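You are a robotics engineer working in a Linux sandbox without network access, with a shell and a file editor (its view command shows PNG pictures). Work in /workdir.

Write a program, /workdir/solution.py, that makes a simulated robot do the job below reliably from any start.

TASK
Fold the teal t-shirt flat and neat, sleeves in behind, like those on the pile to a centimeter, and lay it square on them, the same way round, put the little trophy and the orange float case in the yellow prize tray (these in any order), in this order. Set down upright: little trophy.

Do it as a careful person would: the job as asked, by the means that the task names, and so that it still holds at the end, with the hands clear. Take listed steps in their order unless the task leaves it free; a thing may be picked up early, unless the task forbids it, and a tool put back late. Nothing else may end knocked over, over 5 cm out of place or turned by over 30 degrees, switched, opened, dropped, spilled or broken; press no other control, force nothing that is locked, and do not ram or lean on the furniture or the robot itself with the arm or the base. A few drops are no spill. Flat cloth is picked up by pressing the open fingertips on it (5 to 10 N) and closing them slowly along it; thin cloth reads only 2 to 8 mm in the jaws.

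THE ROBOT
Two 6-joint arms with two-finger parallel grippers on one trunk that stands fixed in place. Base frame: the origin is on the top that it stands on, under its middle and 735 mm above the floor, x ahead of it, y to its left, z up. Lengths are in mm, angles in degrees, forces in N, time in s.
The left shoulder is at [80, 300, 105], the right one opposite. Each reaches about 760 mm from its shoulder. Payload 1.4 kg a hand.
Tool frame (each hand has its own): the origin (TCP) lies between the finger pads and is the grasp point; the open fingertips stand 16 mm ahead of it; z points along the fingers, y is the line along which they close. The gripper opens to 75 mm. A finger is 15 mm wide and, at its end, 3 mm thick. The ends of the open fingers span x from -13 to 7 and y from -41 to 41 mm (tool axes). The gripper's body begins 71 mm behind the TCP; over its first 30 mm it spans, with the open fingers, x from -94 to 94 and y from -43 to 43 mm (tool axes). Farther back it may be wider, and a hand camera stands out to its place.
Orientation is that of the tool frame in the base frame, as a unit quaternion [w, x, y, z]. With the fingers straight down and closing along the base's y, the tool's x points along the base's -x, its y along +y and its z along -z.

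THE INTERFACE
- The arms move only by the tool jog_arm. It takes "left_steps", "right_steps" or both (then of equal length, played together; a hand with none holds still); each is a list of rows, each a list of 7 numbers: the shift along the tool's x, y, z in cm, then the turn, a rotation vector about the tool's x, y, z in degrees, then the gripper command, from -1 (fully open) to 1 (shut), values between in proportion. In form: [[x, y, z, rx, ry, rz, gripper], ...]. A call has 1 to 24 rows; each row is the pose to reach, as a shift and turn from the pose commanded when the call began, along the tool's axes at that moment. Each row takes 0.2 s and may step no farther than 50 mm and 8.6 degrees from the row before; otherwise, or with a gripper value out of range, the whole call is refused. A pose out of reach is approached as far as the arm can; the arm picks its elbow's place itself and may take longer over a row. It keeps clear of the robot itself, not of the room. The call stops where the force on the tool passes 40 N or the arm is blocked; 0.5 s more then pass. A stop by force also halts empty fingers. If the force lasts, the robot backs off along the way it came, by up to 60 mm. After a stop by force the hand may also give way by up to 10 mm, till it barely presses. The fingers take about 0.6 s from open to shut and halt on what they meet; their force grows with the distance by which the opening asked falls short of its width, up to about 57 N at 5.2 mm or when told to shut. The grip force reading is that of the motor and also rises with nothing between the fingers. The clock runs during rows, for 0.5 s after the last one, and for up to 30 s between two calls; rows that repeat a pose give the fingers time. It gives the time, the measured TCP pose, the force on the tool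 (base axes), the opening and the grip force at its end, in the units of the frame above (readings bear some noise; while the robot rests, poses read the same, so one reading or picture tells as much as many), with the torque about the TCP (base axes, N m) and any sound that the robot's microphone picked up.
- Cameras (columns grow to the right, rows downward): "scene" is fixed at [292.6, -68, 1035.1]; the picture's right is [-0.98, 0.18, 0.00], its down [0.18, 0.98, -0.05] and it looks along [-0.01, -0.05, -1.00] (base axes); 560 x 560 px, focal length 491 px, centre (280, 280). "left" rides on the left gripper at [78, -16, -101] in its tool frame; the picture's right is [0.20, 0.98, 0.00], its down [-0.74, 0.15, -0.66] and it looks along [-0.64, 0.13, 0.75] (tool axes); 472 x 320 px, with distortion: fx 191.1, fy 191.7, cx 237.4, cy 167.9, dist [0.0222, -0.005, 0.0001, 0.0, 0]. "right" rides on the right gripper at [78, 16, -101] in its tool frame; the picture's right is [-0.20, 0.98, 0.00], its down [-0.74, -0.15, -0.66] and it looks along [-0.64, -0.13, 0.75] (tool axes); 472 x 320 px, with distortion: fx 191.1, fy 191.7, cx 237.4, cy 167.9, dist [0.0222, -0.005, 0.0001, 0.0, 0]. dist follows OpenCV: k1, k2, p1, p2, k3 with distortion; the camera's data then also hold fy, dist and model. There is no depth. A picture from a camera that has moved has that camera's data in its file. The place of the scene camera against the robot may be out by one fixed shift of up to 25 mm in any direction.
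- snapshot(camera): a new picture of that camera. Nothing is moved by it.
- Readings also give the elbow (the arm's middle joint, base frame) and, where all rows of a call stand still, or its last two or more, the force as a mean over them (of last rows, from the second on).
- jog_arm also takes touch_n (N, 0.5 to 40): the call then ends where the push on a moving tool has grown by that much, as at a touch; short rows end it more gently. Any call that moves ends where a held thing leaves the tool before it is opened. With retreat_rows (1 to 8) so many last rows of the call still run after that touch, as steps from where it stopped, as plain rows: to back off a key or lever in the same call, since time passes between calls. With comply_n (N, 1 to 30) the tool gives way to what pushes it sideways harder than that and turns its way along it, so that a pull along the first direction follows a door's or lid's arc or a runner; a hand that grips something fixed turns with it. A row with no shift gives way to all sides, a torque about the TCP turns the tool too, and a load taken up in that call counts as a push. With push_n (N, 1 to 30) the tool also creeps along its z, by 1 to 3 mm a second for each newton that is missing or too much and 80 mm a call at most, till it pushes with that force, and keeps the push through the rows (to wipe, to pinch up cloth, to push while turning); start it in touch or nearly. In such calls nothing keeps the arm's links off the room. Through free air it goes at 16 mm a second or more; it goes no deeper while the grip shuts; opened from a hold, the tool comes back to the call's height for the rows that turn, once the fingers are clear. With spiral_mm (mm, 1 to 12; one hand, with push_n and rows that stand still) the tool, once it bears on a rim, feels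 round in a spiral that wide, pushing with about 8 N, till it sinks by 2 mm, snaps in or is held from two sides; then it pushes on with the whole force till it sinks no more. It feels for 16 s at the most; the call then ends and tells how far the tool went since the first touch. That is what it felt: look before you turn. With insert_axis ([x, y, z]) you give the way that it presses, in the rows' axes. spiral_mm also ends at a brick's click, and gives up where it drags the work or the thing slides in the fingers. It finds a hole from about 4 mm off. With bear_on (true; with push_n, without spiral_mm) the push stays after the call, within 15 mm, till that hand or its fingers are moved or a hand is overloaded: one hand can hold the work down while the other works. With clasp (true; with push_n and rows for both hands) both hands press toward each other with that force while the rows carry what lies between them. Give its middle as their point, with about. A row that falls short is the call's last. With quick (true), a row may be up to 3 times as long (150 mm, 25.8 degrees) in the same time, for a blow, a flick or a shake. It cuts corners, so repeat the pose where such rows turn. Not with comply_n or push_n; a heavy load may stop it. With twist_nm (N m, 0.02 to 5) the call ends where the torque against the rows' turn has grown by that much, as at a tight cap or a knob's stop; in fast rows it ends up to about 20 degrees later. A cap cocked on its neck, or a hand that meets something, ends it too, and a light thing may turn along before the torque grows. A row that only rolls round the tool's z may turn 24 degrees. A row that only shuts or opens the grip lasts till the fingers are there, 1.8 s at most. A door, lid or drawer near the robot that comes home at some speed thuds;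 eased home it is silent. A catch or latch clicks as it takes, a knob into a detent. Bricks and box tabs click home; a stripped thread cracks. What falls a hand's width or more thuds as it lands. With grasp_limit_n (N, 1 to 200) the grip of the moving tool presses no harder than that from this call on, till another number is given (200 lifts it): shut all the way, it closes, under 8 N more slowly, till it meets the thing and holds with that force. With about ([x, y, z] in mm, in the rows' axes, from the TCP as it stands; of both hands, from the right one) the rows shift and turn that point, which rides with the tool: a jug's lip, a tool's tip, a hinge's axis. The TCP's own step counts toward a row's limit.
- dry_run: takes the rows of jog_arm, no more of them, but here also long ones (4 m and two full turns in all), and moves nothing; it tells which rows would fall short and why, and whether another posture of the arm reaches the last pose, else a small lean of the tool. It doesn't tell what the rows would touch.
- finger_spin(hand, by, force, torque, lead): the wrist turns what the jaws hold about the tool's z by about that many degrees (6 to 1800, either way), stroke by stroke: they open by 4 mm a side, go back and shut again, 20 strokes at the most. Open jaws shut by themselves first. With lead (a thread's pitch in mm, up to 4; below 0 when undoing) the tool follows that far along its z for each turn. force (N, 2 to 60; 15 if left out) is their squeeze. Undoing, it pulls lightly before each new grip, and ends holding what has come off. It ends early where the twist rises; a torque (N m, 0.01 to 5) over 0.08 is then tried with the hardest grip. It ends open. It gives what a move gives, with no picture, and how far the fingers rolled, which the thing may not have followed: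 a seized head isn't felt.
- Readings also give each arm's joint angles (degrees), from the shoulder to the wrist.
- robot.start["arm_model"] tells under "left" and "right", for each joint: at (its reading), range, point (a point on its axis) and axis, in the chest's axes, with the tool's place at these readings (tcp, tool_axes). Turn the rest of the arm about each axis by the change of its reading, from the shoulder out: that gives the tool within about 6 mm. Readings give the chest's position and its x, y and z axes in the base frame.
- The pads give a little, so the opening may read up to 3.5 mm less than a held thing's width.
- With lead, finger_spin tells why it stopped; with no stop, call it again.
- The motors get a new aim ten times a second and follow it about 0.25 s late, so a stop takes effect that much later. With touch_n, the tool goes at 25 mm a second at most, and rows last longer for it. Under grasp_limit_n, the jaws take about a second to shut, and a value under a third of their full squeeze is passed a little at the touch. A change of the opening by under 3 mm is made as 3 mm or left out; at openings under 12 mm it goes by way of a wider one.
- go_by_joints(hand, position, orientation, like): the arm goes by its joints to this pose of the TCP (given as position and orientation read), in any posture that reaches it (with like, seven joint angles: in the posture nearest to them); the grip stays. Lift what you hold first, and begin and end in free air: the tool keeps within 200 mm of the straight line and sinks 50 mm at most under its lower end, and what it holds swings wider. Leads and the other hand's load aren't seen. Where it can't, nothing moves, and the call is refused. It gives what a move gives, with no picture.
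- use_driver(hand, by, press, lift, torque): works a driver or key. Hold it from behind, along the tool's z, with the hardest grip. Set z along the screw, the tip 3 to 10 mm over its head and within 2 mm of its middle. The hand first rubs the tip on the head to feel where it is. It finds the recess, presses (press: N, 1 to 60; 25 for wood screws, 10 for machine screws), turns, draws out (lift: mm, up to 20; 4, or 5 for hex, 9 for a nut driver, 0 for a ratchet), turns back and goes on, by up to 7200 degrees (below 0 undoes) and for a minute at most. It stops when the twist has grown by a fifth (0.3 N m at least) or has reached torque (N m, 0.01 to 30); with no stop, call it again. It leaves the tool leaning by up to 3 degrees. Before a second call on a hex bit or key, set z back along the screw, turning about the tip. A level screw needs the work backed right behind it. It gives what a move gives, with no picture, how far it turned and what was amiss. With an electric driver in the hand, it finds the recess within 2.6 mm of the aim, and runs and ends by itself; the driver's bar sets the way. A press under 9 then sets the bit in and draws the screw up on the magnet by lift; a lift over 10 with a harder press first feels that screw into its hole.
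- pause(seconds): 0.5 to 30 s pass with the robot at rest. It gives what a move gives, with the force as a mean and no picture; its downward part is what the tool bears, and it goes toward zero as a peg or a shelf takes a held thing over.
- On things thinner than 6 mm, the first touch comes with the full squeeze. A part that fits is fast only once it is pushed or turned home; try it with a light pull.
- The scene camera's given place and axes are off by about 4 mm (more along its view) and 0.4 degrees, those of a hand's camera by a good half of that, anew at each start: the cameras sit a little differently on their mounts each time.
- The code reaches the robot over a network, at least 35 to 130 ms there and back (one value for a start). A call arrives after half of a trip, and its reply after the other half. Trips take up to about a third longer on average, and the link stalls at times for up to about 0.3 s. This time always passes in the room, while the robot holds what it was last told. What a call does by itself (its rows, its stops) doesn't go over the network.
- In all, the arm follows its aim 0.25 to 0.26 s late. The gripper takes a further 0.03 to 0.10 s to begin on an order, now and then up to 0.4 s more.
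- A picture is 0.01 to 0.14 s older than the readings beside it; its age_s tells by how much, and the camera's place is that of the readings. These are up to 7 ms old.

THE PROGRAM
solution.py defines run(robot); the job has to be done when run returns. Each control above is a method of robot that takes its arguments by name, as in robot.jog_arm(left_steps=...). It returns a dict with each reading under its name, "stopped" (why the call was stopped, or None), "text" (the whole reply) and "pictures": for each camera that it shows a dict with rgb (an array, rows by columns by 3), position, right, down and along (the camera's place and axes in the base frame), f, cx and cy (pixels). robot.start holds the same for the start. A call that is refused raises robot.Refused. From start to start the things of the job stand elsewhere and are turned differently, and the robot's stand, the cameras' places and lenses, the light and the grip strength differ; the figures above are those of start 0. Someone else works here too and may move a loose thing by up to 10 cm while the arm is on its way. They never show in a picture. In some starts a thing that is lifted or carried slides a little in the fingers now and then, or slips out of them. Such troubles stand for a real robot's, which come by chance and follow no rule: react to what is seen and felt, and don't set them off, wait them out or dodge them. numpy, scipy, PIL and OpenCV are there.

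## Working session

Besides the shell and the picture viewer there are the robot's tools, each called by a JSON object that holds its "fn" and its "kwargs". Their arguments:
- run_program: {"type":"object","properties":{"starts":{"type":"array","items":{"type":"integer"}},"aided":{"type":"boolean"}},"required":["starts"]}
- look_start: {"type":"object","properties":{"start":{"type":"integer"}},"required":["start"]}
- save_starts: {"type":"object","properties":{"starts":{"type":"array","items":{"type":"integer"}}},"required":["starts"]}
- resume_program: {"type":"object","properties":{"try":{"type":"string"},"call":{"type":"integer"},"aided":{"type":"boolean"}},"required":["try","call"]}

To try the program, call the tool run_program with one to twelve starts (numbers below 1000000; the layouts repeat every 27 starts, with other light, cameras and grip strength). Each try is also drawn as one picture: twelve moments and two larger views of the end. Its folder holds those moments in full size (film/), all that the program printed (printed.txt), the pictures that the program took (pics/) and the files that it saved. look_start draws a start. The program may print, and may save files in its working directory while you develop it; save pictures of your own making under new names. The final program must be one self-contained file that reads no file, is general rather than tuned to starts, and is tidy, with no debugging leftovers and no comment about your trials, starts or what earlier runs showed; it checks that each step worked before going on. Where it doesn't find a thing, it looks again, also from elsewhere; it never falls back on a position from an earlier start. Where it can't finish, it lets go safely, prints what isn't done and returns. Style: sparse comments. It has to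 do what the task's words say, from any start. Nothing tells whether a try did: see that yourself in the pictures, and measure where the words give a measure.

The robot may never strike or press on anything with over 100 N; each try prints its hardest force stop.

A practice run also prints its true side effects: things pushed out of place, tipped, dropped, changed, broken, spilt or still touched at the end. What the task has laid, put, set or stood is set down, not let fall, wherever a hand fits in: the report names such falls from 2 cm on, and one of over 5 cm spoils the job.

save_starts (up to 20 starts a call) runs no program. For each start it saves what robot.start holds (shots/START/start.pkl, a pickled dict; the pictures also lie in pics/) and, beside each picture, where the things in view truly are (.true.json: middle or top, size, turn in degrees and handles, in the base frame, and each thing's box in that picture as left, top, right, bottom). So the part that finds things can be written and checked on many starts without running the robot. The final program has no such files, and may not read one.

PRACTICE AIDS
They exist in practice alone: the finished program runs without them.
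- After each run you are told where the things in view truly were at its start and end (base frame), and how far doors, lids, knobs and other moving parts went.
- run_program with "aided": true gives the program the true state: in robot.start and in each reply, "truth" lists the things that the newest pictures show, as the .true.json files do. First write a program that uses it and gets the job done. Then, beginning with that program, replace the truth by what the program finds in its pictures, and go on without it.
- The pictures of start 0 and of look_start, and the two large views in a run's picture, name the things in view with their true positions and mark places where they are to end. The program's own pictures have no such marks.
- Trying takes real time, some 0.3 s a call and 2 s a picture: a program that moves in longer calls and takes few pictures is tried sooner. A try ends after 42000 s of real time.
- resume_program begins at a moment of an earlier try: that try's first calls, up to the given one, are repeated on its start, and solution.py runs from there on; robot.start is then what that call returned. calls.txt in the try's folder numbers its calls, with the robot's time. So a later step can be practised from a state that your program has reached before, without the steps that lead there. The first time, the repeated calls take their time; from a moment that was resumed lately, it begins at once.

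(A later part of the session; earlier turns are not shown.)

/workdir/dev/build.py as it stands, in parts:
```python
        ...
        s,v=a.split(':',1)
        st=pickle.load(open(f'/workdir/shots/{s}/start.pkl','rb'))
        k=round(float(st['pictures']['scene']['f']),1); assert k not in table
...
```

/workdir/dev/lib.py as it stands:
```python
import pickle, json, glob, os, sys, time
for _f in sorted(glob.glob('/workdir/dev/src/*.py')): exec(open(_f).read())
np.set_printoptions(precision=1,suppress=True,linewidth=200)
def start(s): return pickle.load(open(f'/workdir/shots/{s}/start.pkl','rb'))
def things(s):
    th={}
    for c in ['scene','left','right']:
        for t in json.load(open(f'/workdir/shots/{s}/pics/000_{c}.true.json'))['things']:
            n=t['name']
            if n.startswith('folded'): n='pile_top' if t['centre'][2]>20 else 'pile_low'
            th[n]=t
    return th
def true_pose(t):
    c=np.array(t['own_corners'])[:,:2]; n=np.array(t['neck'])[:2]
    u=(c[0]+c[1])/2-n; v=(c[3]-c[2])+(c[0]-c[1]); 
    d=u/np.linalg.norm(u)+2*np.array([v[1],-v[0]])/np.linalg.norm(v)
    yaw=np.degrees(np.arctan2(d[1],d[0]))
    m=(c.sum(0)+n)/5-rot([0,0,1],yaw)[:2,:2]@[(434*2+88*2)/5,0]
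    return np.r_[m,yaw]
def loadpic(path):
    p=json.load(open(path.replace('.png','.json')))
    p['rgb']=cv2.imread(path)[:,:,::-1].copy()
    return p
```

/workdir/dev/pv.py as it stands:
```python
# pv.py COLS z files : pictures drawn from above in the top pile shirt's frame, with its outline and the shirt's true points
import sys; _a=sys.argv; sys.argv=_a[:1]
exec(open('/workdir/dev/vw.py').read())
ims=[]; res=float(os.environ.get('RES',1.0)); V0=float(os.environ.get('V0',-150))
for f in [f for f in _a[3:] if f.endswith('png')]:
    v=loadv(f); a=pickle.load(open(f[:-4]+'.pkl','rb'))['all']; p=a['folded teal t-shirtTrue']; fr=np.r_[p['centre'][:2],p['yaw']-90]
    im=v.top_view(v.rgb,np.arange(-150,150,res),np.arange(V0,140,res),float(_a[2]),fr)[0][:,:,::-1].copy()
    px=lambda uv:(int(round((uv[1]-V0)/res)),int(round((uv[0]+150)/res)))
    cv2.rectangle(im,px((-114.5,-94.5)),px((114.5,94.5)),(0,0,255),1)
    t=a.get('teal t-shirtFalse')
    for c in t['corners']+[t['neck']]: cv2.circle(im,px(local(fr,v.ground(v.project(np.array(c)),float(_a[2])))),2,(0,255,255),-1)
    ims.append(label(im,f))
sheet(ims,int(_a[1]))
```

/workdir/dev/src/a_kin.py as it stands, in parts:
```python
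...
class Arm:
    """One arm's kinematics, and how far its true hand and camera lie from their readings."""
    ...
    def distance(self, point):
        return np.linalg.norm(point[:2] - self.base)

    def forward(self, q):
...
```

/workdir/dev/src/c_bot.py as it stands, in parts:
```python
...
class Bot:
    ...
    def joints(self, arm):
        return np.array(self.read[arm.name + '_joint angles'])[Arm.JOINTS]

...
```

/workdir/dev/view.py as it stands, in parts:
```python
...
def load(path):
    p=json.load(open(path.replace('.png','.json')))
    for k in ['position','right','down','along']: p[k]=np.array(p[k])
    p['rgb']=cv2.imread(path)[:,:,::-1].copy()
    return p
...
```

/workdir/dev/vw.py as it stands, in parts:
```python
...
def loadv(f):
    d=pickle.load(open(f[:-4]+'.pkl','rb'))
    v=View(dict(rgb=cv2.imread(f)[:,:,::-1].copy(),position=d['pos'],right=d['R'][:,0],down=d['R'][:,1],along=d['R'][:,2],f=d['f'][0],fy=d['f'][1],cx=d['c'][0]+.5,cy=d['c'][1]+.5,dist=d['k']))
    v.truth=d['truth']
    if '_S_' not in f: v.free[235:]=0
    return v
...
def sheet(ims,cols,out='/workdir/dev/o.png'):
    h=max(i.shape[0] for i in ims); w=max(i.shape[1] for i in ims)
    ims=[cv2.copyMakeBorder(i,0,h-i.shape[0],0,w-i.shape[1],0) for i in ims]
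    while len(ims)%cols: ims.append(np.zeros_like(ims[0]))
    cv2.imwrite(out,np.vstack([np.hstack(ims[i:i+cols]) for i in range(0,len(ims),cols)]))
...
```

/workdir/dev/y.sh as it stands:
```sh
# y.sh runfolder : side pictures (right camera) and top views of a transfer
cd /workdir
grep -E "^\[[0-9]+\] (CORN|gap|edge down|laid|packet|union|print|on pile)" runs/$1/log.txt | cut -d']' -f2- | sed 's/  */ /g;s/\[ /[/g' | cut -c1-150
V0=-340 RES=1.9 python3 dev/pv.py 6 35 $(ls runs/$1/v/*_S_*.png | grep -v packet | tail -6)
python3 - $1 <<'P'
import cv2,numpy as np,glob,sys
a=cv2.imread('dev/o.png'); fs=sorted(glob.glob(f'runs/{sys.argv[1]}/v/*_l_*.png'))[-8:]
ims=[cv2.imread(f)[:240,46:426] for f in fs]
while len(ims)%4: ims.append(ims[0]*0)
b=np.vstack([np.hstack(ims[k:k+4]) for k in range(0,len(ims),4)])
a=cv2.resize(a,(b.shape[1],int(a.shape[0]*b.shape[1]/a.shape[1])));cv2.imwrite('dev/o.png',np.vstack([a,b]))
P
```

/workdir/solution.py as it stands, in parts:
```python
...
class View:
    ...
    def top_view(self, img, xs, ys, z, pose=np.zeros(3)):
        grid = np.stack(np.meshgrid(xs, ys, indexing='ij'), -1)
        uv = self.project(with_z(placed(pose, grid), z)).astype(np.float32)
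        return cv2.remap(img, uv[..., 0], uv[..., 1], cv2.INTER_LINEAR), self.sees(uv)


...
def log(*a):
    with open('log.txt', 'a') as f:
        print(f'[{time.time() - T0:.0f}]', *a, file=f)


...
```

```bash
cd /workdir; bash dev/y.sh 037_start12
```

```text
 packet [376.9 48.9 14.9] [220.2 195.8] 0.8892045454545454
 packet [382.1 24.4 3.7] [220.6 194.7] 0.8724
 CORN before [-89 -346 16] [101 -357 25] [106 -173 16] [-93 -175 7] neck [-97. -250. 9.] hem [-80. -274. 10. -92. -247. 15.] top 39.0 pile [0. 0.] 0
 gap 7.6 z 0.8834664180751304 [-1.9 6. 4. ]
 CORN p0 [-90 -133 25] [103 -127 16] [81 5 146] [-90 -29 109] neck [-88. -64. 81.] hem [-87. -87. 63. -83. -56. 88.] top 176.0 pile [0. 0.] 0
 CORN p1 [-86 -108 53] [106 -104 51] [84 64 133] [-83 46 128] neck [-84. -12. 76.] hem [-87. -42. 57. -79. 3. 80.] top 172.0 pile [0. 0.] 0
 CORN p2 [-98 -82 50] [103 -82 63] [91 104 52] [-92 87 73] neck [-98. 9. 51.] hem [-92. -26. 52. -91. 23. 55.] top 80.0 pile [0. 0.] 0
 CORN hand [-10.5 76.6] 78.82228254734602
 CORN laid [-98 -83 49] [103 -83 62] [92 104 51] [-94 86 70] neck [-98. 7. 50.] hem [-93. -26. 52. -92. 23. 55.] top 80.0 pile [0. 0.] 0
 CORN hand [70.2 62.6] [84.8 61.5] 50.693646736379215
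 CORN stroke [-98 -83 47] [104 -83 60] [97 103 47] [-89 88 76] neck [-97. 10. 51.] hem [-92. -26. 52. -91. 24. 54.] top 82.0 pile [0. 0.] 0
 CORN hand [-61.1 55.3] [-79.8 56.7] 51.755277961218894
 CORN stroke [-100 -84 45] [102 -82 63] [95 104 52] [-101 90 69] neck [-98. 7. 44.] hem [-94. -26. 52. -93. 23. 49.] top 79.0 pile [0. 0.] 0
```

View /workdir/dev/o.png

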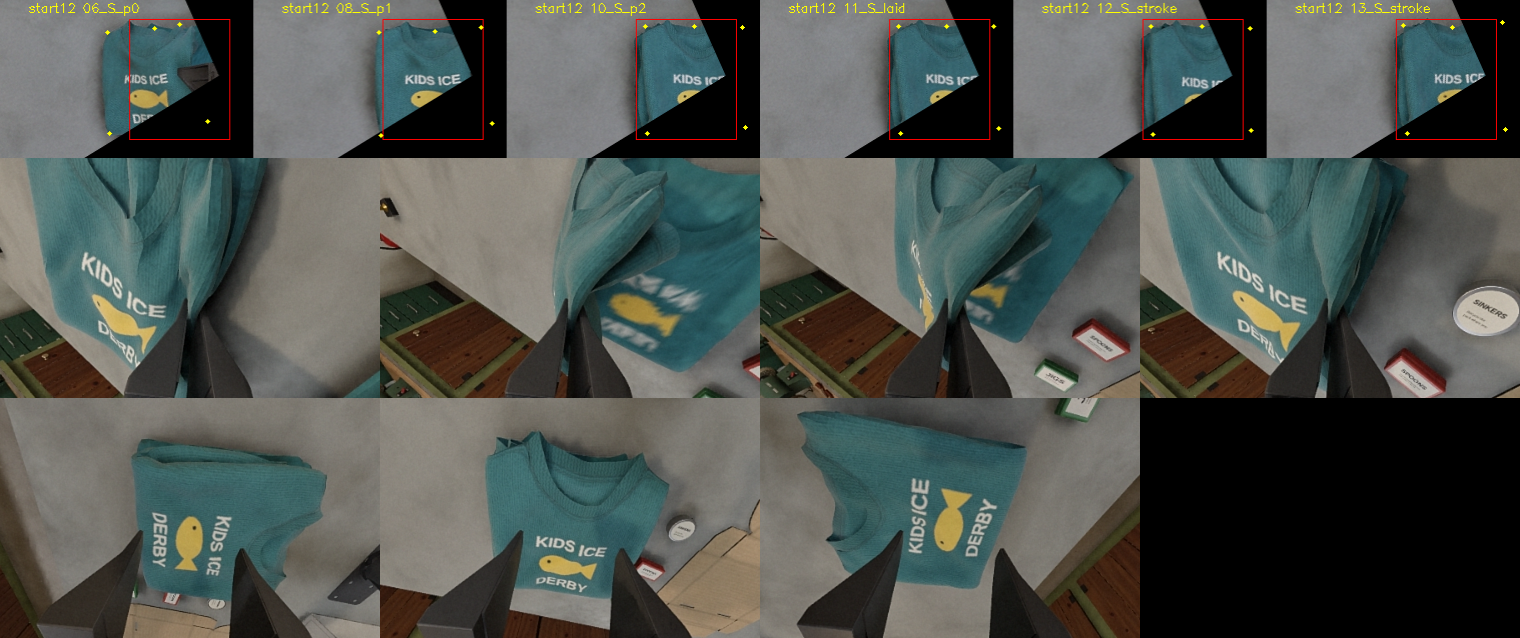

